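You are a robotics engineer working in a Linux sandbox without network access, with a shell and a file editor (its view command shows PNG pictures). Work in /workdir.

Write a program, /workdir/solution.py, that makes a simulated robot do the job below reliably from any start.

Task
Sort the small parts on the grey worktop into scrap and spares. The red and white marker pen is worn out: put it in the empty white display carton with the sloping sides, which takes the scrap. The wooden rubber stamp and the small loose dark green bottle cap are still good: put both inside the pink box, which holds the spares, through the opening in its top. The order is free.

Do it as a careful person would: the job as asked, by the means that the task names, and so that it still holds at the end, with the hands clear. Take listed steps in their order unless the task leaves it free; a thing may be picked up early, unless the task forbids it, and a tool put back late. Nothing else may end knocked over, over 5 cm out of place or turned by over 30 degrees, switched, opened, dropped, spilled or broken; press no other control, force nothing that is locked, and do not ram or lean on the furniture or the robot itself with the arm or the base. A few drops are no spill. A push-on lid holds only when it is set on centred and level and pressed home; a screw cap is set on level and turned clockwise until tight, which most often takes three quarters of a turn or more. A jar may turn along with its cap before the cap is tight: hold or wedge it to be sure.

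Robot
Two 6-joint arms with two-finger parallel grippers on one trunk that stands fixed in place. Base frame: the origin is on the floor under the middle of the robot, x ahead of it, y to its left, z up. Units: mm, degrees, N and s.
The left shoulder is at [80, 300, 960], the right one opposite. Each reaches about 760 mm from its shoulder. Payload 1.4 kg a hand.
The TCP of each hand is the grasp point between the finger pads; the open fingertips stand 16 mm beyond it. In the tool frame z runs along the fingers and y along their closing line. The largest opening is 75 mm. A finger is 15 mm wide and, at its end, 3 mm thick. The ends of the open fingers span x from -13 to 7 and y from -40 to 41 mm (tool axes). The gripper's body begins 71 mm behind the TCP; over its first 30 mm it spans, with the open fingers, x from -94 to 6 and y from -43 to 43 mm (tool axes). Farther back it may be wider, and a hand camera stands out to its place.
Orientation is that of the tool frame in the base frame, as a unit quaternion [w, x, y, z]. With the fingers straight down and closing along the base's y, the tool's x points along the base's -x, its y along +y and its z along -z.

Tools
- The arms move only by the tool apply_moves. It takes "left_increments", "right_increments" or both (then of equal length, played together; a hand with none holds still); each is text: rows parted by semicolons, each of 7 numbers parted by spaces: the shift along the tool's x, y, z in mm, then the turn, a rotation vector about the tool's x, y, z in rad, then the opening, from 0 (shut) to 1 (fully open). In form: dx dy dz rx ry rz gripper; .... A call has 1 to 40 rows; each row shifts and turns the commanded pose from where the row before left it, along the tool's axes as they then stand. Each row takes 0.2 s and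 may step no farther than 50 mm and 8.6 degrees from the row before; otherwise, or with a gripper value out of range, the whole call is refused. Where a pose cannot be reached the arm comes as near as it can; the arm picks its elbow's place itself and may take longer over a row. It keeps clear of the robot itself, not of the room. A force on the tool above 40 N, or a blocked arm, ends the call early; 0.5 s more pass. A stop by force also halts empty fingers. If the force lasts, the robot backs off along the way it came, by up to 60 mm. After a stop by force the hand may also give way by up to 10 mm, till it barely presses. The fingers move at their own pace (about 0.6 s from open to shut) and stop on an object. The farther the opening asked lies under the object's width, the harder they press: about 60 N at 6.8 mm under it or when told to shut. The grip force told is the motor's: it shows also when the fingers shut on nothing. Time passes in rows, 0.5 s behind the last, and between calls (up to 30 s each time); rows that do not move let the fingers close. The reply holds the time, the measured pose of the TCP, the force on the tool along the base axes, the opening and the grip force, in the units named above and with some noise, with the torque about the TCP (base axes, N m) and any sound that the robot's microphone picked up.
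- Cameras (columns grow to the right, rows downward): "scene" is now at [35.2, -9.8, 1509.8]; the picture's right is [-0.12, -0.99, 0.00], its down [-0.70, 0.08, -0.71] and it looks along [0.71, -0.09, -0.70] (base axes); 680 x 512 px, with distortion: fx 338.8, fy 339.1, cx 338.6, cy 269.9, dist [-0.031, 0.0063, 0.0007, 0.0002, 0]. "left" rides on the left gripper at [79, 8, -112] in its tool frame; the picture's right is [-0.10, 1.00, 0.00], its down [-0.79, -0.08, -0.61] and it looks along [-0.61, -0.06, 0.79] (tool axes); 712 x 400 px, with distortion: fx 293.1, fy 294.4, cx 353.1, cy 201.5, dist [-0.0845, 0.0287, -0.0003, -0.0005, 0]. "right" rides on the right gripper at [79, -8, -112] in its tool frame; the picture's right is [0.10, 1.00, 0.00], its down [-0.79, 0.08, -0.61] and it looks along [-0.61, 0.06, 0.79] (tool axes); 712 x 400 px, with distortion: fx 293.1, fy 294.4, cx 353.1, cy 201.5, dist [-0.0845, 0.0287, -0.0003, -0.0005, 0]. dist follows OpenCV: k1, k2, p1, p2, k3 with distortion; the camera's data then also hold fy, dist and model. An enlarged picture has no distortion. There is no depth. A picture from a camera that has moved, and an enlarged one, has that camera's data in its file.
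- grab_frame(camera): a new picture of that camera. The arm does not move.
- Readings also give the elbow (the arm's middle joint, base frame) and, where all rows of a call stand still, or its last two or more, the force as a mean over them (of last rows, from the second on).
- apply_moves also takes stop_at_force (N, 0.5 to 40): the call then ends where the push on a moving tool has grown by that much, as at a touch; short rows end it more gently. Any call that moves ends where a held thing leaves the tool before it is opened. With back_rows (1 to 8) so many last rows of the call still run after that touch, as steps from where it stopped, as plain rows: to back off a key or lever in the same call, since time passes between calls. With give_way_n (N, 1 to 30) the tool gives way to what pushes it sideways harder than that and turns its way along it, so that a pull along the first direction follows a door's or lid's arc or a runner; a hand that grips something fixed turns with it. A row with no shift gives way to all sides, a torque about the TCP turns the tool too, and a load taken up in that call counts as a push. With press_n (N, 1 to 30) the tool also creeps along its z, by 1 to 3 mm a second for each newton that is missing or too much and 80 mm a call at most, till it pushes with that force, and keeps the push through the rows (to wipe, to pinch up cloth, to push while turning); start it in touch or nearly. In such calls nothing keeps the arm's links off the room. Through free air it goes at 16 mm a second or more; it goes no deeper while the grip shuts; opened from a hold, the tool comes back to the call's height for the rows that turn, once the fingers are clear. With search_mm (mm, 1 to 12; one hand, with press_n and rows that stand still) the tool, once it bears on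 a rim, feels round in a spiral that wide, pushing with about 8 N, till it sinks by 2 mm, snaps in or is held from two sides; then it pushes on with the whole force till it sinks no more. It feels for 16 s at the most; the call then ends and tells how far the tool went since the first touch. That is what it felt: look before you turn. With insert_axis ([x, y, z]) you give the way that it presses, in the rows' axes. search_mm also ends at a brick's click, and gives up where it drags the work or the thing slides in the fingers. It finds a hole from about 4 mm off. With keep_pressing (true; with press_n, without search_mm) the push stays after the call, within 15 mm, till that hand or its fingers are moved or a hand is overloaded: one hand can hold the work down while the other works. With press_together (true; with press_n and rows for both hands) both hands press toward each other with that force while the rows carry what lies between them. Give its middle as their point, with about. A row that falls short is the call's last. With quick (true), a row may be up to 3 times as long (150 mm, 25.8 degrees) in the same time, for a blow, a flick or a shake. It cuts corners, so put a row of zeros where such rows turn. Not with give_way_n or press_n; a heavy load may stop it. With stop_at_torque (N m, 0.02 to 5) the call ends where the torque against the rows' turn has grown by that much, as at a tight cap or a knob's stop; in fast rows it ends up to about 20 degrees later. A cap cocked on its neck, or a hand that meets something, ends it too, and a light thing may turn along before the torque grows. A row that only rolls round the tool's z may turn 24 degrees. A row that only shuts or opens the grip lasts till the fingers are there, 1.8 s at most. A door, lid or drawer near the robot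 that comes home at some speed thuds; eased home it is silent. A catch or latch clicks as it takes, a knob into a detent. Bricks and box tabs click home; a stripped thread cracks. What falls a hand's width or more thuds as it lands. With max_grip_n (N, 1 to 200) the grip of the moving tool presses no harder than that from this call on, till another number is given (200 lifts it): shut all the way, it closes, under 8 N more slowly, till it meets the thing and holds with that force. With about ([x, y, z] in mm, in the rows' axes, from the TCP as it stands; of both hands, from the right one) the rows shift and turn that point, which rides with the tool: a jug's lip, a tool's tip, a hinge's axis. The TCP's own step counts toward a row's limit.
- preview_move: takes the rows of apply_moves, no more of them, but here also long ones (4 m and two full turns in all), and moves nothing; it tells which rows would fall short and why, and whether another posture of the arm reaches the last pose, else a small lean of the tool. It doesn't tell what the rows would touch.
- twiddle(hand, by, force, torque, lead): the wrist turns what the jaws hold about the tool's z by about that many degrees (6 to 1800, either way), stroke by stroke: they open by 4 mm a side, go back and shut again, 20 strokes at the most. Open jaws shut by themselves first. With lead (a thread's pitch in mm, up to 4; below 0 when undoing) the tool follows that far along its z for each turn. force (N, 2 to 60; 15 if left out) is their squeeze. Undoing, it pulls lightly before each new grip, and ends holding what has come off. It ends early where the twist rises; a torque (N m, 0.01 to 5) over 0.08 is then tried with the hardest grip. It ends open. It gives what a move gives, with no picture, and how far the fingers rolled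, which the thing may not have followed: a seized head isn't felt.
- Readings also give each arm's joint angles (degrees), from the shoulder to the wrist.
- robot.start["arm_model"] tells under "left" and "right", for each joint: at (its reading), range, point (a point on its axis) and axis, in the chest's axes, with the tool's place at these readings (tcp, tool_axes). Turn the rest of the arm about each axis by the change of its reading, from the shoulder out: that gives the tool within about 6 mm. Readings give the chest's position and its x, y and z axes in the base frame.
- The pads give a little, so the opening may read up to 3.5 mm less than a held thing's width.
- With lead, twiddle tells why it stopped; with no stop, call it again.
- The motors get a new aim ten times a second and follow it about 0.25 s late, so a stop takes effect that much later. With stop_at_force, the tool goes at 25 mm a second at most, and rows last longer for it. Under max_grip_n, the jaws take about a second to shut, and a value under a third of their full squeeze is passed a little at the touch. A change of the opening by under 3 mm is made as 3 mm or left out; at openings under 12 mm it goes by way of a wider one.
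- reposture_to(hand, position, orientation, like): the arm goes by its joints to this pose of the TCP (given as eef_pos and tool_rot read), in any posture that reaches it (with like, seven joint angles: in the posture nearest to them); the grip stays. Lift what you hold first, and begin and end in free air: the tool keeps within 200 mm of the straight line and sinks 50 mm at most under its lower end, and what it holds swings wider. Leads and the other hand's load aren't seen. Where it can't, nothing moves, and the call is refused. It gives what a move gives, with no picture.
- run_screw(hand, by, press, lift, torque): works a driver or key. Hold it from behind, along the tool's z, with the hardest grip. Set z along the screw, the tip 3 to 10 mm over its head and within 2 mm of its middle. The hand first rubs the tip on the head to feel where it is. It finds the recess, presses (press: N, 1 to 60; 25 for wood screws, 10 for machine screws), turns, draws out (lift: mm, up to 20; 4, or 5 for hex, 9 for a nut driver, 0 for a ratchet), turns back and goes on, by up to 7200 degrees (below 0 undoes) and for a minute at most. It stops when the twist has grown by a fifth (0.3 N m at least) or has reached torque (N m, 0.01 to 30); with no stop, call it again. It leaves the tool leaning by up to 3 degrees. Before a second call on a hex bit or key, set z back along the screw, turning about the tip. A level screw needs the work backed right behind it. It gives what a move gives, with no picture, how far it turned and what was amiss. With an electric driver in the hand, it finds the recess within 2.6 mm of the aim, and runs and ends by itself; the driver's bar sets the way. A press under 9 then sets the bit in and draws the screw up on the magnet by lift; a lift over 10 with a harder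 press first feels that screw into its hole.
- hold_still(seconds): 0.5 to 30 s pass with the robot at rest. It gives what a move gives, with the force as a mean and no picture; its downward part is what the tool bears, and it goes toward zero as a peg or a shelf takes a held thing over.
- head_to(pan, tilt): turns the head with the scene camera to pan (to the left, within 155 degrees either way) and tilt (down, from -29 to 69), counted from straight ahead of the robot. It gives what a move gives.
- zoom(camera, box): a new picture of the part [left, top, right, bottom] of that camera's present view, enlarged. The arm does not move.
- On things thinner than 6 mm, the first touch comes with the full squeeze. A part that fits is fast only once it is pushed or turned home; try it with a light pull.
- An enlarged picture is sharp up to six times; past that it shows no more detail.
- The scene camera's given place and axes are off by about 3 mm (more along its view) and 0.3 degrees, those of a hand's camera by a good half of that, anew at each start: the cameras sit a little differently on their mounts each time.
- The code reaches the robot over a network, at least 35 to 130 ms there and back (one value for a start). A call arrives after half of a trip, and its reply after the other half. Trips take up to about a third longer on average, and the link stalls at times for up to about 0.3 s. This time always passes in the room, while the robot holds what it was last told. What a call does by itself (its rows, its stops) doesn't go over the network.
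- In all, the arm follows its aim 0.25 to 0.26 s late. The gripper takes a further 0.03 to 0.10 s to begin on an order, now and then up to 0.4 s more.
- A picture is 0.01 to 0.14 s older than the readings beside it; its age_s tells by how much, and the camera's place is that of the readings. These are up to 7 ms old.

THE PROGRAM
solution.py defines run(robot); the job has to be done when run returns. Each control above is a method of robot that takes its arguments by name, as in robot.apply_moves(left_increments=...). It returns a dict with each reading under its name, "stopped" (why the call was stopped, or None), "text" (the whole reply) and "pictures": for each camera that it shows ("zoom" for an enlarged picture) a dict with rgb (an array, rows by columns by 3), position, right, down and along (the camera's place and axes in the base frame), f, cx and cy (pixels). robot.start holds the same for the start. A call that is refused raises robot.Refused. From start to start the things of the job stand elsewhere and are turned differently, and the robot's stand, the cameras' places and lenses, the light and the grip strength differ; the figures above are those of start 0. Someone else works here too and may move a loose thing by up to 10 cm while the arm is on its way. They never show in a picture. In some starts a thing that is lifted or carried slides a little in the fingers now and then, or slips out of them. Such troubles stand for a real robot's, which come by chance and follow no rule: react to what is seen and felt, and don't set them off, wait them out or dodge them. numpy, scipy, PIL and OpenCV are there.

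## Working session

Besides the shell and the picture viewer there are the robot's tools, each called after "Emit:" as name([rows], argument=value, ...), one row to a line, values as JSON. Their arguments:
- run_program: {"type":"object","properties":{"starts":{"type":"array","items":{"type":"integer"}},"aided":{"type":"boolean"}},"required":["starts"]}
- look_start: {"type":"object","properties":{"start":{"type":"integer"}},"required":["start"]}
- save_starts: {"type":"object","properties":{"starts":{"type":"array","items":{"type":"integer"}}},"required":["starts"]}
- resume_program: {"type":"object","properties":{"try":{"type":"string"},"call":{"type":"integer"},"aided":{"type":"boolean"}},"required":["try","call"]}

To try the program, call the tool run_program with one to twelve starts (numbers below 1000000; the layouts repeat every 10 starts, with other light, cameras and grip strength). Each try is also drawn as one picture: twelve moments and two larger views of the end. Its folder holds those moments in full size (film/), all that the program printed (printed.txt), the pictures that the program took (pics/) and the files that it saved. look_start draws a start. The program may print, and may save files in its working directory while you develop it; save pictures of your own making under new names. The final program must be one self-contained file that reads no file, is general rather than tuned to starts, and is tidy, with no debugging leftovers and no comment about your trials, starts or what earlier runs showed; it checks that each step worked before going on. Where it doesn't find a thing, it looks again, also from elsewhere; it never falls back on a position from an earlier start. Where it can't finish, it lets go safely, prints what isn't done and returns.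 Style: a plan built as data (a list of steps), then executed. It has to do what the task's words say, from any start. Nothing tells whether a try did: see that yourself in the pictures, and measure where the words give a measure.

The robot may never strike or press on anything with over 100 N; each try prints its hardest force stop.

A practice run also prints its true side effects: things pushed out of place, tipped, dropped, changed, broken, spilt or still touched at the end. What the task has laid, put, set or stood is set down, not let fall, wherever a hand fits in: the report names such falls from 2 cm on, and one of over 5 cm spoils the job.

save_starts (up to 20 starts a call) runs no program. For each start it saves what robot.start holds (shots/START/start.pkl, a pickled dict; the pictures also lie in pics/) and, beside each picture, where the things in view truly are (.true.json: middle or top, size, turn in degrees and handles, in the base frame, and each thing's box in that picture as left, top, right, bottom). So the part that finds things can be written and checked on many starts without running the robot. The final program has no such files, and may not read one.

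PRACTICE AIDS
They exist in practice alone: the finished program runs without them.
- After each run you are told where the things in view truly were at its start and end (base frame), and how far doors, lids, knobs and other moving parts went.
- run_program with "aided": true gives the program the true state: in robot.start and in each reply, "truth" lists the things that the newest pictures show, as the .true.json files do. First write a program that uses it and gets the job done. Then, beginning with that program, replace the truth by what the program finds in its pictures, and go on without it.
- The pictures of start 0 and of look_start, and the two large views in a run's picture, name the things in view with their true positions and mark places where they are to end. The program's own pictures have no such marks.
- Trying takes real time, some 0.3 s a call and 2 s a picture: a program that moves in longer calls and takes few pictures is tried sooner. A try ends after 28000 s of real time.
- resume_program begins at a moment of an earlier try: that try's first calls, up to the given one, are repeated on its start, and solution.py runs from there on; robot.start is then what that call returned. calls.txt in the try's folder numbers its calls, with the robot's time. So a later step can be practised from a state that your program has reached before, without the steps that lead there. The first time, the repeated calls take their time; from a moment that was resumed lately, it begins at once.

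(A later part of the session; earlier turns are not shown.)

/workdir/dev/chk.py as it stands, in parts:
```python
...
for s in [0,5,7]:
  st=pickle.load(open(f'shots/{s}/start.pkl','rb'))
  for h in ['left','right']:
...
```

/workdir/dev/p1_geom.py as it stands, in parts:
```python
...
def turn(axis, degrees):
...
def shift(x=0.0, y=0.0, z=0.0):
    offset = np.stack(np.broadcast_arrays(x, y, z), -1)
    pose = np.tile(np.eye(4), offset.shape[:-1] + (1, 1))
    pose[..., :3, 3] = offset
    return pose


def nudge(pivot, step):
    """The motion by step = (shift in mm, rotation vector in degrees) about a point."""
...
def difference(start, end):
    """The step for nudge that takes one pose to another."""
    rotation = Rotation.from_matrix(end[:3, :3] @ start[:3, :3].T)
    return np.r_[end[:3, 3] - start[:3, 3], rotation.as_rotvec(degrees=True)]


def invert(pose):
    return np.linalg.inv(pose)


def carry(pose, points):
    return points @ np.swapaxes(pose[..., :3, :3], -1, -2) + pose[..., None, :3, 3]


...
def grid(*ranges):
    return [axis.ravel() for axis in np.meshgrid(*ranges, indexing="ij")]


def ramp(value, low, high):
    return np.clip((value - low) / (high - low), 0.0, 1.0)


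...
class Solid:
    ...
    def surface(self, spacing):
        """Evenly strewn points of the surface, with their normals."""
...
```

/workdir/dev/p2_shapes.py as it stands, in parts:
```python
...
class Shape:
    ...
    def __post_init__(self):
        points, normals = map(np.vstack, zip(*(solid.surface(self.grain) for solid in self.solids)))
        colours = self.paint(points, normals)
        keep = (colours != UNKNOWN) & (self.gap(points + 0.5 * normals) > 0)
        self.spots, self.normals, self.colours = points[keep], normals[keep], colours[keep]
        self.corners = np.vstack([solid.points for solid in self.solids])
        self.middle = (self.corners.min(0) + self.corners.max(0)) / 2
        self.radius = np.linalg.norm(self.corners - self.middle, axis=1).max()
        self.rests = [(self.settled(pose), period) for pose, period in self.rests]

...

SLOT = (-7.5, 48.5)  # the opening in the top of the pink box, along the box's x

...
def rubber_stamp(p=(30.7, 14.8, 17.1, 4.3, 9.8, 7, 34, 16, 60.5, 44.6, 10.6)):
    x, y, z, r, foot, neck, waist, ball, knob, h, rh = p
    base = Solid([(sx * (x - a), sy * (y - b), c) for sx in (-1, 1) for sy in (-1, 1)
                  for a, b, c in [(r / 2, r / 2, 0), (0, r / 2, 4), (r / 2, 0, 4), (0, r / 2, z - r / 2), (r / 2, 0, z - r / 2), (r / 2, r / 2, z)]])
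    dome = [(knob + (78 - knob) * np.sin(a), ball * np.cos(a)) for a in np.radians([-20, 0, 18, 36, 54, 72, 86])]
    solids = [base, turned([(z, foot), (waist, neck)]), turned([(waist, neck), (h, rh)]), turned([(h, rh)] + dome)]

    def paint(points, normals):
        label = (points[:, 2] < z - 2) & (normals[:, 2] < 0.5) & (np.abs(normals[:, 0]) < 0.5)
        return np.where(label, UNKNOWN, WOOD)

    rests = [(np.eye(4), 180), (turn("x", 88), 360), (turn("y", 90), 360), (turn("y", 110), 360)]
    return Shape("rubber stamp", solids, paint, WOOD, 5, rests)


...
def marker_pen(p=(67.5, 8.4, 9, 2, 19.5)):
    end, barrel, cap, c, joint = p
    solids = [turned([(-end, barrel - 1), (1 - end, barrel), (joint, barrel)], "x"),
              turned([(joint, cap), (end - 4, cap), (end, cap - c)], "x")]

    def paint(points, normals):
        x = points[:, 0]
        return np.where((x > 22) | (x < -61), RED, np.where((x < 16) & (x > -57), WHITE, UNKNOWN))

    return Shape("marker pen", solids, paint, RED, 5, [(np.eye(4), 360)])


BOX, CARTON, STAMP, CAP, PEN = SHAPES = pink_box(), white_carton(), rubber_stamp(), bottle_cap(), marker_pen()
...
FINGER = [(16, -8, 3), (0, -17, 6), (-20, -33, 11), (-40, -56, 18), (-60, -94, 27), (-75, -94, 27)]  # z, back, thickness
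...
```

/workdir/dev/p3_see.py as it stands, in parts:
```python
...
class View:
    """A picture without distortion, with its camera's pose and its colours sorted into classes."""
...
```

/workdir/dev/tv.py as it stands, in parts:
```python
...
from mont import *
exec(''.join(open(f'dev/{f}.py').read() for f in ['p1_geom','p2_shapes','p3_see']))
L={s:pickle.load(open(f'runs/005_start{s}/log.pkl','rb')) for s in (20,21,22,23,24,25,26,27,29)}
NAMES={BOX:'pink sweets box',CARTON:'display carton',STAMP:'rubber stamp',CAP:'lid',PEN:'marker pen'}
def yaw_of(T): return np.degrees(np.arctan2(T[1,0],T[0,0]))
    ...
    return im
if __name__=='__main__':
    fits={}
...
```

```bash
cd /workdir; cat > dev/p4_arm.py <<'EOF'


# ---------------------------------------------------------------- the arms

UPPER_ARM, FOREARM, WRIST = 264.0, np.array([245.0, 60.0]), 73.9
WRIST_TO_TCP = np.array([44.0, 0.0, 166.4])
JOINT_LOW = np.array([-120.0, -85.0, 2.0, -87.0, -72.0, -117.0])
JOINT_HIGH = np.array([120.0, 115.0, 170.0, 87.0, 72.0, 117.0])
WIDEST = 75.0


class Trouble(Exception):
    """A step has not worked; the plan has to be made anew."""


def pointing(heading, tilt):
    """The tool with level jaws and its fingers tilted from straight down towards the heading."""
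    return turn("z", heading) @ turn("y", 180.0 - np.asarray(tilt))


class Arm:
    """One arm. Its poses are those of the room as the cameras see it, not those of its readings."""

    def __init__(self, robot, side):
        self.robot, self.side = robot, side
        start = robot.start
        self.base = np.add(start["chest position"], start["arm_model"][side]["point"][1])
        self.base[:2] = np.add(start["chest position"], start["arm_model"][side]["point"][0])[:2]
        self.note(start)
        self.aim, self.opening = self.read, WIDEST
        self.mount = invert(self.read) @ View(start["pictures"][side]).pose
        self.offset, self.twist = np.zeros(3), np.eye(4)
        self.holding = self.grip = None
        outward = np.sign(self.base[1])
        self.parked = shift(self.base[0] + 160, self.base[1] + 90 * outward, TOP + 150) @ pointing(30 * outward, 10)

    def note(self, reply):
        self.read = shift(*reply[self.side + "_eef_pos"])
        self.read[:3, :3] = Rotation.from_quat(np.roll(reply[self.side + "_tool_rot"], -1)).as_matrix()
        self.width = reply[self.side + "_width"]

    @property
    def pose(self):
        return self.seen(self.read)

    def seen(self, read):
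        return shift(*self.offset) @ read @ self.twist

    def as_read(self, pose):
        read = (pose.reshape(-1, 4) @ self.twist.T).reshape(pose.shape)
        read[..., :3, 3] -= self.offset
        return read

    def correct(self, read, true):
        """Takes in where the hand truly is at a reading."""
        self.offset, self.twist = true[:3, 3] - read[:3, 3], np.eye(4)
        self.twist[:3, :3] = read[:3, :3].T @ true[:3, :3]

    def forward(self, joints):
        swing, shoulder, elbow, pitch, yaw, roll = np.moveaxis(joints, -1, 0)
        return self.seen(shift(*self.base) @ turn("z", swing) @ shift(20) @ turn("y", shoulder)
                         @ shift(z=UPPER_ARM) @ turn("y", elbow - 90) @ shift(FOREARM[0], 0, FOREARM[1])
                         @ turn("y", pitch) @ shift(WRIST) @ turn("z", yaw) @ turn("x", roll) @ turn("y", 90)
                         @ shift(*WRIST_TO_TCP))

    def inverse(self, pose):
        """The joint angles for poses, and the room that is left to the nearest limit, in degrees."""
        x, y, z, place = np.moveaxis(self.as_read(pose)[..., :3, :], (-1, -2), (0, 1))
        wrist = [place[i] - WRIST_TO_TCP[0] * x[i] - WRIST_TO_TCP[2] * z[i] - self.base[i] for i in range(3)]
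        out = np.hypot(wrist[0], wrist[1])
        cos, sin = wrist[0] / out, wrist[1] / out
        pitch = np.arctan2(-z[2], cos * z[0] + sin * z[1])
        yaw = np.arcsin(np.clip(cos * z[1] - sin * z[0], -1, 1))
        roll = np.arctan2(cos * x[1] - sin * x[0], cos * y[1] - sin * y[0])
        out, high = out - 20 - WRIST * np.cos(pitch), wrist[2] + WRIST * np.sin(pitch)
        span, forearm = np.hypot(out, high), np.hypot(*FOREARM)
        bend = np.arccos(np.clip((span ** 2 - UPPER_ARM ** 2 - forearm ** 2) / (2 * UPPER_ARM * forearm), -1, 1))
        shoulder = np.arctan2(out, high) - np.arctan2(forearm * np.sin(bend), UPPER_ARM + forearm * np.cos(bend))
        elbow = bend + np.arctan2(FOREARM[1], FOREARM[0])
        joints = np.degrees(np.stack([np.arctan2(sin, cos), shoulder, elbow,
                                      pitch + np.pi / 2 - shoulder - elbow, yaw, roll], -1))
        room = np.minimum(joints - JOINT_LOW, JOINT_HIGH - joints).min(-1)
        return joints, np.minimum(room, (UPPER_ARM + forearm - span) / 2 - 1)

    def send(self, aims, **options):
        """Plays the commanded poses as rows. Gives the reason if the robot stopped."""
        rows = []
        for aim in aims:
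            step = difference(np.eye(4), invert(self.aim) @ aim)
            rows.append(" ".join(f"{v:.5f}" for v in (*step[:3], *np.radians(step[3:]), self.opening / WIDEST)))
            self.aim = aim
        for first in range(0, len(rows), 40):
            reply = self.robot.apply_moves(**{self.side + "_increments": ";".join(rows[first:first + 40])}, **options)
            self.note(reply)
            if reply["stopped"]:
                self.aim = self.read
                return reply["stopped"]
        lag = np.abs(difference(self.read, self.aim))
        if lag[:3].max() > 20 or lag[3:].max() > 5:
            self.aim = self.read
        return None

    def follow(self, path, pace=24.0, keep_lag=False, **options):
        """Goes through the poses at that many mm a row, starting and ending gently."""
        aims = self.as_read(np.array(path))
        if keep_lag:
            lag = difference(self.read, self.aim)
            aims = np.array([nudge(aim[:3, 3], lag) @ aim for aim in aims])
        aims = np.concatenate([self.aim[None], aims])
        steps = np.array([difference(a, b) for a, b in zip(aims, aims[1:])])
        lengths = np.maximum(np.linalg.norm(steps[:, :3], axis=1), 4 * np.linalg.norm(steps[:, 3:], axis=1)) + 1e-6
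        ends = np.cumsum(lengths)
        count = int(ends[-1] / pace) + 1
        strides = np.minimum(np.minimum(np.arange(1, count + 3), np.arange(count + 2, 0, -1)), 3.0)
        strides = strides if count > 1 else np.ones(1)
        places = np.minimum(np.cumsum(strides) / strides.sum() * ends[-1], ends[-1])
        rows = [nudge(aims[k, :3, 3], steps[k] * (1 - (ends[k] - place) / lengths[k])) @ aims[k]
                for place, k in zip(places, np.searchsorted(ends, places))]
        return self.send(rows + rows[-1:], **options)

    def set_jaws(self, opening, **options):
        self.opening = opening
        return self.send([self.aim] * (2 if opening else 6), **options)
EOF
cat > dev/p5_plan.py <<'EOF'


# ---------------------------------------------------------------- room for the hand

def hand_points(opening):
    """Points on the hand: those of the fingers' ends, and those of all the rest."""
    ends, rest = [], []
    heights, backs, thicknesses = np.array(FINGER, float)[::-1].T
    for z in (16, 12, 8, 4, 0, -5, -10, -15, -20, -25, -30, -40, -50, -60, -75):
        back, thick = np.interp(z, heights, backs), np.interp(z, heights, thicknesses)
        (ends if z >= -30 else rest).extend(
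            (x, side * (opening / 2 + y), z) for x in (7, back) for y in (0, thick) for side in (-1, 1))
    rest += itertools.product((6,), np.linspace(-43, 43, 7), (-60, -80, -101))
    rest += itertools.product((-25, -60, -94), (-43, 0, 43), (-60, -101))
    rest += itertools.product(np.arange(-10, 75, 10), (-12, 12), (-116,))
    rest += [(x, y, z) for x, z in ((69, -122), (78, -113), (88, -104), (95, -111), (102, -119), (84, -138))
             for y in (-20, 0, 20)]
    rest += [(55 * np.cos(a) - 44, 55 * np.sin(a), z) for a in np.arange(10) * np.pi / 5 for z in (-150, -210)]
    return np.array(ends, float), np.array(rest, float)


# Grades of clearance, from tight to ample: sideways and upward room in mm for the fingers'
# ends and a held thing, the same for the rest of the hand, and what making do with it costs.
GRADES = [((2, 0.5), (6, 4), 14.0), ((4, 1), (10, 7), 5.0), ((6, 1), (14, 11), 2.0), ((10, 1), (22, 16), 0.0)]
CELL, CORNER, CELLS = 2.0, np.array([100.0, -700.0]), (450, 700)


class Terrain:
    """The heights of the things on the worktop. What clears them can also leave straight upward."""

    def __init__(self, things, known_area):
        self.heights = np.full(CELLS, TOP, np.float32)
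        for shape, pose in things.items():
            points = carry(pose, shape.skin)
            np.maximum.at(self.heights.reshape(-1), self.cells(points[:, 0], points[:, 1]), points[:, 2])
        x, y = (CORNER[i] + CELL * index for i, index in enumerate(np.indices(CELLS)))
        (near, far), (right, left) = known_area
        self.unknown = (x > far) | ((x > near) & ((y < right) | (y > left)))
        self.widenings = {}

    @staticmethod
    def cells(x, y):
        i, j = (np.clip(((v - CORNER[k]) / CELL + 0.5).astype(np.int32), 0, CELLS[k] - 1) for k, v in enumerate((x, y)))
        return i * CELLS[1] + j

    def widened(self, margin):
        if margin not in self.widenings:
            reach = np.arange(-(margin // CELL), margin // CELL + 1) * CELL
            disc = (np.hypot(*np.meshgrid(reach, reach)) <= margin + 0.9).astype(np.uint8)
            self.widenings[margin] = np.where(self.unknown, TOP + 200, cv2.dilate(self.heights, disc)).reshape(-1)
        return self.widenings[margin]

    def lifts(self, poses, points, margins):
        """For each (sideways, upward) margin: how far each pose must rise for the points to keep it."""
        points = np.c_[points, np.ones(len(points))].T.astype(np.float32)
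        poses = np.reshape(poses, (-1, 4, 4)).astype(np.float32)
        lifts = np.zeros((len(margins), len(poses)))
        for first in range(0, len(poses), 1000):
            x, y, z = (poses[first:first + 1000, k] @ points for k in range(3))
            cells = self.cells(x, y)
            for k, (sideways, upward) in enumerate(margins):
                lifts[k, first:first + 1000] = (self.widened(sideways)[cells] - z).max(1) + upward
        return lifts

    def hand_lifts(self, tools, opening):
        """For each grade of clearance: how far each pose of the hand must rise."""
        return np.maximum(*(self.lifts(tools, points, [grade[k] for grade in GRADES])
                            for k, points in enumerate(hand_points(opening))))


# ---------------------------------------------------------------- ways to hold and to set down

@dataclass(eq=False)
class Part:
    """A thing to be put away, and the ways to hold it."""
    shape: Shape
    home: Shape
    width: float        # between the pads when it is held
    squeeze: float      # N
    open_to_take: float
    open_to_leave: float
    grips: np.ndarray   # poses of the tool in the thing's frame
    costs: np.ndarray   # of each grip
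    twins: np.ndarray   # the motions that leave the thing as it is


def pen_part():
    place, tilt, flip, depth = grid([-40, -20, 0, 14, 36], np.arange(-30, 56, 5.0), [0, 180], [7.0, 5.0])
    grips = shift(place) @ pointing(flip, tilt)
    tips = carry(grips, np.array([(7.0, 0, 16), (-8.0, 0, 16)]))[..., 2].min(1)
    grips = shift(z=-tips - depth) @ grips @ shift(2)
    costs = (place / 22.0) ** 2 + 1.5 * (place > 20) + 1.5 * (7 - depth) + (tilt / 35) ** 2
    return Part(PEN, CARTON, 17, 30, 44, 31, grips, costs, turn("x", np.arange(-15, 16, 7.5)))


def cap_part():
    height, tilt, depth = grid([14.0, 17.0, 20.0], np.arange(-60, 151, 5.0), [4.0, 8.0])
    grips = shift(z=height) @ pointing(0, tilt) @ shift(2, 0, -depth)
    costs = np.abs(height - 17) / 3 + (depth - 4) / 4
    spins = turn("z", np.arange(0, 360, 7.5))
    return Part(CAP, BOX, 24, 20, 50, 34, grips, costs, np.concatenate([spins, shift(z=28) @ turn("x", 180) @ spins]))


def stamp_part():
    heading, tilt, roll, depth = grid(np.arange(0, 360, 10.0), np.r_[-30:40:10, 40:70:5, 70:130:10], [-15, 0, 15], [3, 7])
    grips = shift(z=61) @ pointing(heading, tilt) @ turn("z", roll) @ shift((9 - depth) / 2, 0, -depth)
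    return Part(STAMP, BOX, 32, 30, 62, 52, grips, np.abs(roll) / 6 + (depth - 3) / 3, np.eye(4)[None])


PARTS = {part.shape: part for part in (pen_part(), cap_part(), stamp_part())}
SLOT_MIDDLE = sum(SLOT) / 2


def laid(shape, frames, attitudes, level):
    """The thing in each attitude, with its middle over its frame's origin and its lowest point at that level."""
    settled = np.array([shape.settled(attitude) for attitude in attitudes])
    return (shift(z=level) @ frames[:, None] @ settled).reshape(-1, 4, 4)


def berths(shape, end):
    """Poses in which to let a thing go, in its container's frame, and their costs.

    The cap and the stamp share the opening of the box: end tells which end of it is meant."""
    if shape is PEN:
        x, y, yaw = grid([-24, -12, 0, 12, 24], [-20, -10, 0, 10], np.r_[54:127:6, 234:307:6])
        pitch, roll = grid([-16, -8, 0, 8, 16], [-30, -15, 0, 15, 30])
        attitudes, costs = turn("y", pitch) @ turn("x", roll), np.abs(pitch) / 2.5 + np.abs(roll) / 20
    elif shape is CAP:
        x, y, yaw = grid(SLOT_MIDDLE + np.array([-8, -4, 0, 4, 8]), end * np.array([34, 38]), np.arange(0, 360, 7.5))
        pitch, roll = grid([-10, 0, 8, 16, 24], [-15, 0, 15])
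        attitudes, costs = turn("y", -pitch) @ turn("x", roll), (pitch ** 2 + roll ** 2) / 50
    else:
        x, y, yaw = grid([SLOT_MIDDLE], end * np.array([14, 17, 20, 23]), [80, 90, 100, 260, 270, 280])
        pitch, roll = grid([-10, 0, 10], [-10, 0, 10])
        attitudes, costs = turn("y", pitch) @ turn("x", roll), np.hypot(pitch, roll) / 2.5
    return laid(shape, shift(x, y) @ turn("z", yaw), attitudes, 1.2), np.tile(costs, len(x))


def stopovers(shape, spots, lying):
    """Poses in which to let a thing go on the worktop, their costs, and the poses it then settles in."""
    step = {PEN: 20, CAP: 10, STAMP: 30}[shape]
    spot, yaw = grid(np.arange(len(spots)), np.arange(0, 180 if shape is STAMP and not lying else 360, step))
    frames = shift(*spots[spot].T) @ turn("z", yaw)
    upright = shape.rests[0][0]
    ways = [(upright, upright, 0.0)]
    if lying and shape is STAMP:
        ways += [(turn("x", tilt), upright, 4.0) for tilt in (-18, 18)] + [(shape.rests[1][0],) * 2 + (0.0,)]
    released, settled, costs = zip(*ways)
    return laid(shape, frames, released, TOP), np.tile(costs, len(frames)), laid(shape, frames, settled, TOP)


def combined(poses, grips):
    """Every pose with every grip: (poses, grips, 4, 4)."""
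    product = poses.reshape(-1, 4).astype(np.float32) @ np.hstack(grips).astype(np.float32)
    return product.reshape(len(poses), 4, len(grips), 4).swapaxes(1, 2)


def posture_costs(arm, tools, rise):
    """The cost of the arm's postures at the poses and that far above them; infinite where out of reach."""
    joints, room = arm.inverse(tools)
    above = tools.copy()
    above[..., 2, 3] += rise
    room = np.minimum(room, arm.inverse(above)[1] + 3)
    costs = 12 * ramp(room, 14, 0) ** 2 + (joints[..., 4] / 50) ** 2 + (joints[..., 5] / 90) ** 2
    return np.where(room > 3, costs, np.inf)


def in_reach(arm, tools):
    near = (tools[..., 2, 2] < -0.2) & (np.abs(tools[..., 2, 1]) < 0.55)
    near[near] = arm.inverse(tools[near])[1] > 3
    return near


def taking_costs(arm, part, terrain, poses, grips):
    """The cost of taking the thing at each pose with each grip."""
    tools = combined(poses, grips)
    costs = np.full(tools.shape[:2], np.inf)
    able = in_reach(arm, tools)
    fits = terrain.hand_lifts(tools[able], part.open_to_take) <= 0.1
    clearance = np.where(fits, np.array([[grade[2]] for grade in GRADES]), np.inf).min(0)
    costs[able] = clearance + posture_costs(arm, tools[able], 45)
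    return costs


def leaving_costs(arm, part, terrain, poses, grips, rise):
    """The cost of letting the thing go at each pose with each grip, and how far above the pose that must be."""
    own = terrain.lifts(poses, part.shape.hull, [(grade[0][0], -2.0) for grade in GRADES])
    usable = own[0] < 40
    costs, drops = np.full((2, len(poses), len(grips)), np.inf)
    if usable.any():
        tools = combined(poses[usable], grips)
        able = in_reach(arm, tools)
        where = np.flatnonzero(usable)[np.nonzero(able)[0]], np.nonzero(able)[1]
        tools = tools[able]
        lifts = np.maximum(terrain.hand_lifts(tools, part.open_to_leave), 0)
        each = 0.35 * lifts + 1.5 * np.maximum(lifts - 13, 0) + np.array([[grade[2]] for grade in GRADES])
        each[(lifts > 40) | (own[:, where[0]] > lifts)] = np.inf
        drops[where] = lifts[each.argmin(0), np.arange(len(tools))]
        tools[:, 2, 3] += drops[where]
        costs[where] = each.min(0) + posture_costs(arm, tools, np.maximum(rise - drops[where], 20))
    return costs, drops


# ---------------------------------------------------------------- the plan

STOPOVER_COST = 16.0


@dataclass
class Step:
    """Take a thing with one hand and set it down: in its container, or on the worktop on its way there."""
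    shape: Shape
    side: str
    container: Shape     # None for the worktop
    end: int
    grasp: np.ndarray    # pose of the tool, in the frame of the thing as it lies
    goal: np.ndarray     # pose in which the thing is let go
    cost: float


class Planner:
    def __init__(self, arms, things, known_area, spots):
        self.arms, self.things, self.known_area, self.spots = arms, things, known_area, spots
        self.terrains = {}

    def moved(self, shape, pose):
        return Planner(self.arms, {**self.things, shape: pose}, self.known_area, self.spots)

    def terrain(self, without=None):
        if without not in self.terrains:
            things = {shape: pose for shape, pose in self.things.items() if shape is not without}
            self.terrains[without] = Terrain(things, self.known_area)
        return self.terrains[without]

    def taking(self, arm, part):
        """For each grip: the least cost of taking the thing where it lies, and the grasp that has it."""
        costs = taking_costs(arm, part, self.terrain(), self.things[part.shape] @ part.twins, part.grips)
        return costs.min(0) + part.costs, part.twins[costs.argmin(0)] @ part.grips

    def leaving(self, arm, part, grips, goals, goal_costs, rise):
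        """For each grip: the least cost of setting the thing down, the goal that has it, and the drop there."""
        best = []
        for some in np.array_split(grips, len(grips) * len(goals) // 300000 + 1):
            costs, drops = leaving_costs(arm, part, self.terrain(part.shape), goals, some, rise)
            costs += goal_costs[:, None]
            choice = costs.argmin(0), np.arange(len(some))
            best.append((costs[choice], goals[choice[0]], drops[choice]))
        return map(np.concatenate, zip(*best))

    def berths(self, part, end):
        poses, costs = berths(part.shape, end)
        return self.things[part.home] @ poses, costs, 65 if part.home is BOX else 45

    def transfer(self, arm, part, container, end, goals, bias=0.0):
        """The best step from where the thing lies to one of the goals; None if there is none."""
        costs, grasps = self.taking(arm, part)
        costs = costs + (bias(grasps) if bias else 0.0)
        able = np.flatnonzero(costs < min(costs.min() + 14, 1e9))
        if not len(able):
            return None
        more, poses, _ = self.leaving(arm, part, part.grips[able], *goals)
        k = (costs[able] + more).argmin()
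        step = Step(part.shape, arm.side, container, end, grasps[able[k]], poses[k], costs[able[k]] + more[k])
        return step if np.isfinite(step.cost) else None

    def free_spots(self, shape):
        """A few places on the worktop where the thing has room to stand for a while."""
        room = shape.radius + 18
        ring = np.array([(r * np.cos(a), r * np.sin(a), TOP) for a in np.arange(16) * np.pi / 8 for r in (room, room / 2)])
        free = self.spots[self.terrain(shape).lifts(shift(*self.spots.T), ring, [(10, 0)])[0] < 0.5]
        spots = []
        for spot in sorted(free, key=lambda p: max(np.linalg.norm(p - arm.base[:2]) for arm in self.arms)):
            if len(spots) < (14 if shape is CAP else 6) and all(np.linalg.norm(spot - p) > 45 for p in spots):
                spots.append(spot)
        return np.array(spots).reshape(-1, 2)

    def detour(self, part, end):
        """The best first step of a way that leads over one or two stops on the worktop."""
        spots = self.free_spots(part.shape)
        if not len(spots):
            return None
        goals, goal_costs, settled = stopovers(part.shape, spots, self.things[part.shape][2, 2] < 0.9)
        terrain, tables = self.terrain(part.shape), []
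        for arm in self.arms:
            take = taking_costs(arm, part, terrain, settled, part.grips) + part.costs
            useful = np.flatnonzero(take.min(0) < 14)
            if len(useful):
                leave = leaving_costs(arm, part, terrain, goals, part.grips[useful], 45)[0] + goal_costs[:, None]
                finish = next(self.leaving(arm, part, part.grips[useful], *self.berths(part, end)))
                tables.append((take[:, useful], leave, finish))
        onward = np.full(len(goals), np.inf)
        for _ in range(2):
            for take, leave, finish in tables:
                further = (leave + onward[:, None]).min(0) + STOPOVER_COST
                onward = np.minimum(onward, (take + np.minimum(finish, further)).min(1))
        goals = goals, goal_costs + onward + STOPOVER_COST, 45
        return cheapest(self.transfer(arm, part, None, end, goals) for arm in self.arms)

    def way(self, shape, end, stops=2):
        """The steps that take one thing to its container; None if there are none."""
        part = PARTS[shape]
        step = cheapest(self.transfer(arm, part, part.home, end, self.berths(part, end)) for arm in self.arms)
        if stops and (step is None or step.cost > STOPOVER_COST + 10):
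            step = cheapest([step, self.detour(part, end)])
        if step is None or step.container:
            return step and [step]
        upright = shape.rests[0][0]
        frame = step.goal @ invert(upright)
        settled = step.goal if frame[2, 2] < 0.9 else shift(*frame[:2, 3], TOP) @ turn("z", heading(frame)) @ upright
        onward = self.moved(shape, settled).way(shape, end, stops - 1)
        return onward and [step] + onward

    def ends(self, shape):
        """The ends of the box's opening that a thing may take."""
        if shape is PEN:
            return [0]
        other = STAMP if shape is CAP else CAP
        if other in self.things and is_home(other, self.things):
            return [-1 if middle_in(other, BOX, self.things)[1] > 0 else 1]
        return [-1, 1]

    def plan(self, shapes):
        """The steps that put away as many of these things as can be, in the easiest order."""
        queue, least = [(0.0, [], self, tuple(shapes))], {}
        while True:
            queue.sort(key=lambda entry: entry[0] + sum(least.get(shape, 0) for shape in entry[3]))
            cost, steps, planner, left = queue.pop(0)
            if not left:
                return steps
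            queue.append((cost + 1000 * len(left), steps, planner, ()))
            for shape in left:
                for end in planner.ends(shape):
                    way = planner.way(shape, end)
                    if way:
                        least[shape] = min(least.get(shape, np.inf), way[0].cost + 2)
                        queue.append((cost + way[0].cost, steps + way, planner.moved(shape, way[-1].goal),
                                      tuple(other for other in left if other is not shape)))


def cheapest(steps):
    return min((step for step in steps if step), key=lambda step: step.cost, default=None)


def heading(pose):
    return np.degrees(np.arctan2(pose[1, 0] - pose[0, 1], pose[0, 0] + pose[1, 1]))


def middle_in(shape, container, things):
    return carry(invert(things[container]) @ things[shape], shape.middle[None])[0]


def is_home(shape, things):
    """Whether the thing rests on the floor of its container."""
    home = PARTS[shape].home
    corners = carry(invert(things[home]) @ things[shape], shape.corners)
    within = (np.abs(corners[:, :2]) < home.corners[:, :2].max(0) + 4).all()
    return within and corners[:, 2].min() < 15
EOF
python3 - <<'EOF'
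s=open('/workdir/dev/p2_shapes.py').read()
s=s.replace("""        self.corners = np.vstack([solid.points for solid in self.solids])
""","""        self.corners = np.vstack([solid.points for solid in self.solids])
        self.skin, self.hull = (np.vstack([self.corners] + [solid.surface(spacing)[0] for solid in self.solids])
                                for spacing in (1.3, 5.0))
""").replace("SLOT = (-7.5, 48.5)","SLOT = (-7.3, 48.1)")
open('/workdir/dev/p2_shapes.py','w').write(s)
EOF
cat > dev/tp.py <<'EOF'
import sys,pickle,time,json,types
exec(''.join(open(f'dev/{f}.py').read() for f in ['p1_geom','p2_shapes','p3_see','p4_arm','p5_plan']))
NAMES={BOX:'pink sweets box',CARTON:'display carton',STAMP:'rubber stamp',CAP:'lid',PEN:'marker pen'}
def layout(s):
    tr={t['name']:t for t in json.load(open(f'shots/{s}/pics/000_scene.true.json'))['things']}
    return {sh:shift(*tr[NAMES[sh]]['centre'][:2],TOP)@turn('z',tr[NAMES[sh]]['yaw'])@sh.rests[0][0] for sh in SHAPES}
def planner(things,s=0):
    robot=types.SimpleNamespace(start=pickle.load(open(f'shots/{s}/start.pkl','rb'))); arms=[Arm(robot,h) for h in ('left','right')]
    P=np.vstack([carry(T,sh.corners) for sh,T in things.items()]); area=((P[:,0].min()-20,P[:,0].max()+20),(P[:,1].min()-200,P[:,1].max()+120))
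    hull=ConvexHull(np.array([T[:2,3] for T in things.values()])); g=np.c_[tuple(grid(np.arange(380,800,10.),np.arange(-400,400,10.)))]
    g=g[(g@hull.equations[:,:2].T+hull.equations[:,2]).max(1)<15]
    return Planner(arms,things,area,g)
def desc(T): 
    z=T[:3,2]; return 'tilt %d az %d yz %d'%(np.degrees(np.arccos(-z[2])),np.degrees(np.arctan2(z[1],z[0])),np.degrees(np.arcsin(T[2,1])))
def report(pl,steps):
    for st in steps:
        arm=[a for a in pl.arms if a.side==st.side][0]; part=PARTS[st.shape]; tool=pl.things[st.shape]@st.grasp
        costs,grasps=pl.taking(arm,part); k=np.abs(grasps-st.grasp).reshape(-1,16).max(1).argmin()
        c,d=leaving_costs(arm,part,pl.terrain(st.shape),st.goal[None],part.grips[k:k+1],45); t2=st.goal@part.grips[k]
        print('   ',st.shape.name,st.side,st.container and st.container.name,st.end,'cost %.1f take %.1f'%(st.cost,costs[k]),desc(tool),'room %d'%arm.inverse(tool)[1],'->',st.goal[:2,3].round(),desc(t2),'room %d'%arm.inverse(t2)[1],'leave %.1f drop %.0f tip %.0f'%(c[0,0],d[0,0],np.degrees(np.arccos(min(1,st.goal[2,2])))))
        pl=pl.moved(st.shape,st.goal)
if __name__=='__main__':
    for s in map(int,sys.argv[1:]):
        pl=planner(layout(s),s); t0=time.time()
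        if s==0:
            for a in pl.arms: q,room=a.inverse(a.parked); print(q.round(),room, np.abs(a.forward(q)-a.parked).max())
        steps=pl.plan([PEN,CAP,STAMP]); print(s,'%.0fs'%(time.time()-t0)); report(pl,steps); sys.stdout.flush()
EOF
export OMP_NUM_THREADS=1 OPENBLAS_NUM_THREADS=1; (timeout 550 python3 dev/tp.py 0 1 2 3 4 > /tmp/a.txt 2>&1 &  timeout 550 python3 dev/tp.py 5 6 7 8 9 > /tmp/b.txt 2>&1; wait); cat /tmp/a.txt /tmp/b.txt
```

```text
[ 29. -18. 110.  78.   0.  -1.] 8.617542743050862 8.526512829121202e-14
[-29. -18. 110.  78.  -0.   1.] 8.617542743050862 8.526512829121202e-14
0 27s
    marker pen right white carton 0 cost 1.1 take 1.1 tilt 29 az 31 yz 0 room 61 -> [ 616. -218.] tilt 29 az 6 yz 0 room 21 leave 0.0 drop 0 tip 0
    bottle cap left pink box -1 cost 28.3 take 3.0 tilt 50 az -52 yz 0 room 13 -> [639. 101.] tilt 41 az -39 yz 14 room 17 leave 17.1 drop 8 tip 18
    rubber stamp left pink box 1 cost 5.3 take 0.1 tilt 45 az -7 yz 0 room 47 -> [584.  88.] tilt 45 az -46 yz 0 room 31 leave 5.2 drop 0 tip 0
1 9s
    marker pen right white carton 0 cost 13.6 take 1.3 tilt 25 az 23 yz 0 room 54 -> [ 673. -220.] tilt 38 az -26 yz 29 room 15 leave 10.8 drop 12 tip 30
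    bottle cap right pink box -1 cost 49.3 take 2.0 tilt 45 az 7 yz 0 room 49 -> [620.  37.] tilt 53 az 26 yz 0 room 20 leave 46.0 drop 33 tip 8
    rubber stamp left pink box 1 cost 5.9 take 1.3 tilt 65 az 35 yz 0 room 19 -> [669.  30.] tilt 65 az -43 yz 0 room 23 leave 4.6 drop 7 tip 0
2 12s
    marker pen right white carton 0 cost 7.0 take 0.8 tilt 25 az 0 yz 0 room 27 -> [ 591. -173.] tilt 28 az -37 yz 14 room 16 leave 5.5 drop 5 tip 15
    bottle cap right pink box 1 cost 42.7 take 2.0 tilt 50 az 7 yz 0 room 32 -> [664.  13.] tilt 59 az 38 yz -14 room 20 leave 35.0 drop 22 tip 17
    rubber stamp left pink box -1 cost 6.2 take 0.5 tilt 60 az 16 yz 0 room 38 -> [606.  13.] tilt 60 az -63 yz 0 room 25 leave 5.7 drop 0 tip 0
3 13s
    marker pen right white carton 0 cost 9.9 take 1.1 tilt 15 az 43 yz 0 room 17 -> [ 655. -299.] tilt 33 az 3 yz 29 room 13 leave 7.3 drop 10 tip 30
    rubber stamp left pink box -1 cost 2.9 take 0.1 tilt 65 az -36 yz 0 room 54 -> [703.  64.] tilt 65 az -17 yz 0 room 19 leave 2.7 drop 8 tip 0
    bottle cap right pink box 1 cost 59.0 take 2.0 tilt 50 az 0 yz 0 room 43 -> [658.  68.] tilt 65 az 40 yz 0 room 19 leave 51.9 drop 36 tip 16
4 28s
    bottle cap right pink box -1 cost 26.2 take 2.0 tilt 45 az 0 yz 0 room 49 -> [572.  76.] tilt 46 az 16 yz 14 room 17 leave 18.4 drop 12 tip 15
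    marker pen right white carton 0 cost 14.6 take 1.0 tilt 25 az -12 yz 0 room 49 -> [ 662. -157.] tilt 50 az -4 yz -28 room 16 leave 5.7 drop 10 tip 34
    rubber stamp left pink box 1 cost 5.8 take 0.6 tilt 45 az -84 yz 0 room 37 -> [553.  21.] tilt 45 az -3 yz 0 room 29 leave 5.3 drop 0 tip 0
5 22s
    bottle cap left pink box 1 cost 30.9 take 2.0 tilt 40 az -37 yz 0 room 30 -> [692. 263.] tilt 49 az 18 yz 14 room 16 leave 21.6 drop 14 tip 17
    marker pen left white carton 0 cost 7.6 take 1.3 tilt 29 az -61 yz 0 room 53 -> [643.  35.] tilt 47 az 6 yz -29 room 18 leave 1.6 drop 2 tip 31
    rubber stamp left pink box -1 cost 5.0 take 0.0 tilt 54 az -2 yz 0 room 49 -> [671. 208.] tilt 54 az -12 yz 0 room 33 leave 5.0 drop 0 tip 0
6 30s
    bottle cap left pink box -1 cost 23.1 take 1.0 tilt 34 az -37 yz 0 room 21 -> [636. 296.] tilt 37 az -32 yz 14 room 24 leave 17.6 drop 9 tip 15
    marker pen left white carton 0 cost 28.7 take 11.5 tilt 34 az -75 yz 0 room 14 -> [660.  -7.] tilt 58 az -25 yz 28 room 13 leave 9.2 drop 9 tip 34
    rubber stamp left pink box 1 cost 6.2 take 0.7 tilt 40 az 40 yz 0 room 40 -> [580. 284.] tilt 40 az -45 yz 0 room 29 leave 5.6 drop 0 tip 0
7 14s
    marker pen left None 0 cost 30.5 take 1.3 tilt 25 az -82 yz 0 room 35 -> [470. -10.] tilt 25 az 0 yz 0 room 20 leave 0.3 drop 0 tip 0
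    marker pen right white carton 0 cost 13.0 take 0.8 tilt 20 az 0 yz 0 room 17 -> [ 651. -100.] tilt 40 az 13 yz 29 room 16 leave 7.5 drop 5 tip 31
    rubber stamp left pink box 1 cost 0.7 take 0.3 tilt 40 az 26 yz 0 room 48 -> [558. 110.] tilt 40 az -54 yz 0 room 31 leave 0.3 drop 0 tip 0
    bottle cap left pink box -1 cost 27.3 take 2.0 tilt 45 az -37 yz 0 room 23 -> [595. 146.] tilt 37 az -21 yz 14 room 35 leave 18.8 drop 13 tip 18
8 18s
    marker pen right white carton 0 cost 5.7 take 1.7 tilt 29 az 84 yz 0 room 38 -> [ 623. -171.] tilt 33 az 49 yz -14 room 15 leave 3.3 drop 6 tip 15
    bottle cap left pink box -1 cost 28.5 take 3.4 tilt 50 az -52 yz 0 room 12 -> [623.  68.] tilt 41 az 0 yz -14 room 18 leave 17.3 drop 9 tip 18
    rubber stamp left pink box 1 cost 5.4 take 0.2 tilt 45 az -44 yz 0 room 53 -> [590. 113.] tilt 45 az 5 yz 0 room 32 leave 5.2 drop 0 tip 0
9 11s
    marker pen right white carton 0 cost 8.6 take 1.1 tilt 25 az 87 yz 0 room 19 -> [ 612. -191.] tilt 28 az -3 yz 14 room 17 leave 6.8 drop 12 tip 15
    rubber stamp left pink box -1 cost 1.6 take 1.5 tilt 40 az -97 yz 0 room 25 -> [599. 133.] tilt 40 az -12 yz 0 room 27 leave 0.1 drop 0 tip 0
    bottle cap left pink box 1 cost 27.9 take 2.5 tilt 50 az -52 yz 0 room 14 -> [623. 178.] tilt 41 az -2 yz 14 room 30 leave 18.8 drop 13 tip 18
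```

```bash
cd /workdir; ls -la . dev runs | head -120; wc -l dev/p*.py
```

```text
.:
total 40
drwxr-xr-x  7 agent agent 4096 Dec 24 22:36 .
drwxr-xr-x 22 root  root  4096 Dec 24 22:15 ..
drwxr-xr-x  2 agent agent 4096 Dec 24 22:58 dev
drwxr-xr-x  2 agent agent 4096 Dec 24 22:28 pics
drwxr-xr-x 15 agent agent 4096 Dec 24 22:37 runs
drwxr-xr-x 22 agent agent 4096 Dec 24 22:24 shots
-rw-r--r--  1 agent agent 4648 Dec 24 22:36 solution.py
drwxr-xr-x  3 agent agent 4096 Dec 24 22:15 start0

dev:
total 144
drwxr-xr-x 2 agent agent  4096 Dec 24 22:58 .
drwxr-xr-x 7 agent agent  4096 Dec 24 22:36 ..
-rw-r--r-- 1 agent agent 10188 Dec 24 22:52 D.pkl
-rw-r--r-- 1 agent agent  2282 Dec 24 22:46 cal.py
-rw-r--r-- 1 agent agent  2105 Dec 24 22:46 cal2.py
-rw-r--r-- 1 agent agent  2054 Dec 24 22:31 chk.py
-rw-r--r-- 1 agent agent  1863 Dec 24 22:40 col.py
-rw-r--r-- 1 agent agent   767 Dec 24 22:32 e2.py
-rw-r--r-- 1 agent agent  1627 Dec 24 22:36 e3.py
-rw-r--r-- 1 agent agent  7649 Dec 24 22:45 fits.pkl
-rw-r--r-- 1 agent agent  3021 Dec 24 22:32 kin0.py
-rw-r--r-- 1 agent agent  1929 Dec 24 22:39 meas.py
-rw-r--r-- 1 agent agent   415 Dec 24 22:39 mont.py
-rw-r--r-- 1 agent agent  1171 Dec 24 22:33 ov.py
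-rw-r--r-- 1 agent agent  5114 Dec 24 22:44 p1_geom.py
-rw-r--r-- 1 agent agent  7612 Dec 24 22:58 p2_shapes.py
-rw-r--r-- 1 agent agent 15232 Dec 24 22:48 p3_see.py
-rw-r--r-- 1 agent agent  6190 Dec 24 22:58 p4_arm.py
-rw-r--r-- 1 agent agent 17742 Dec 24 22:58 p5_plan.py
-rw-r--r-- 1 agent agent  1289 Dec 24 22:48 th.py
-rw-r--r-- 1 agent agent  1319 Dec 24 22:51 tj.py
-rw-r--r-- 1 agent agent  2253 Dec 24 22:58 tp.py
-rw-r--r-- 1 agent agent  1699 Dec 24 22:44 tv.py

runs:
total 60
drwxr-xr-x 15 agent agent 4096 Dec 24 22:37 .
drwxr-xr-x  7 agent agent 4096 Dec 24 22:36 ..
drwxr-xr-x  4 agent agent 4096 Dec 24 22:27 002_start0
drwxr-xr-x  4 agent agent 4096 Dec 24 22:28 003_start0
drwxr-xr-x  4 agent agent 4096 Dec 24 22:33 004_start0
drwxr-xr-x  4 agent agent 4096 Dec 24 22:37 005_start20
drwxr-xr-x  4 agent agent 4096 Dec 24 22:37 005_start21
drwxr-xr-x  4 agent agent 4096 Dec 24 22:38 005_start22
drwxr-xr-x  4 agent agent 4096 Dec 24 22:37 005_start23
drwxr-xr-x  4 agent agent 4096 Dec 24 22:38 005_start24
drwxr-xr-x  4 agent agent 4096 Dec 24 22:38 005_start25
drwxr-xr-x  4 agent agent 4096 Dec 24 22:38 005_start26
drwxr-xr-x  4 agent agent 4096 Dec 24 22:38 005_start27
drwxr-xr-x  4 agent agent 4096 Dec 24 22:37 005_start28
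drwxr-xr-x  4 agent agent 4096 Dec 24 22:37 005_start29
  132 dev/p1_geom.py
  154 dev/p2_shapes.py
  272 dev/p3_see.py
  123 dev/p4_arm.py
  357 dev/p5_plan.py
 1038 total
```

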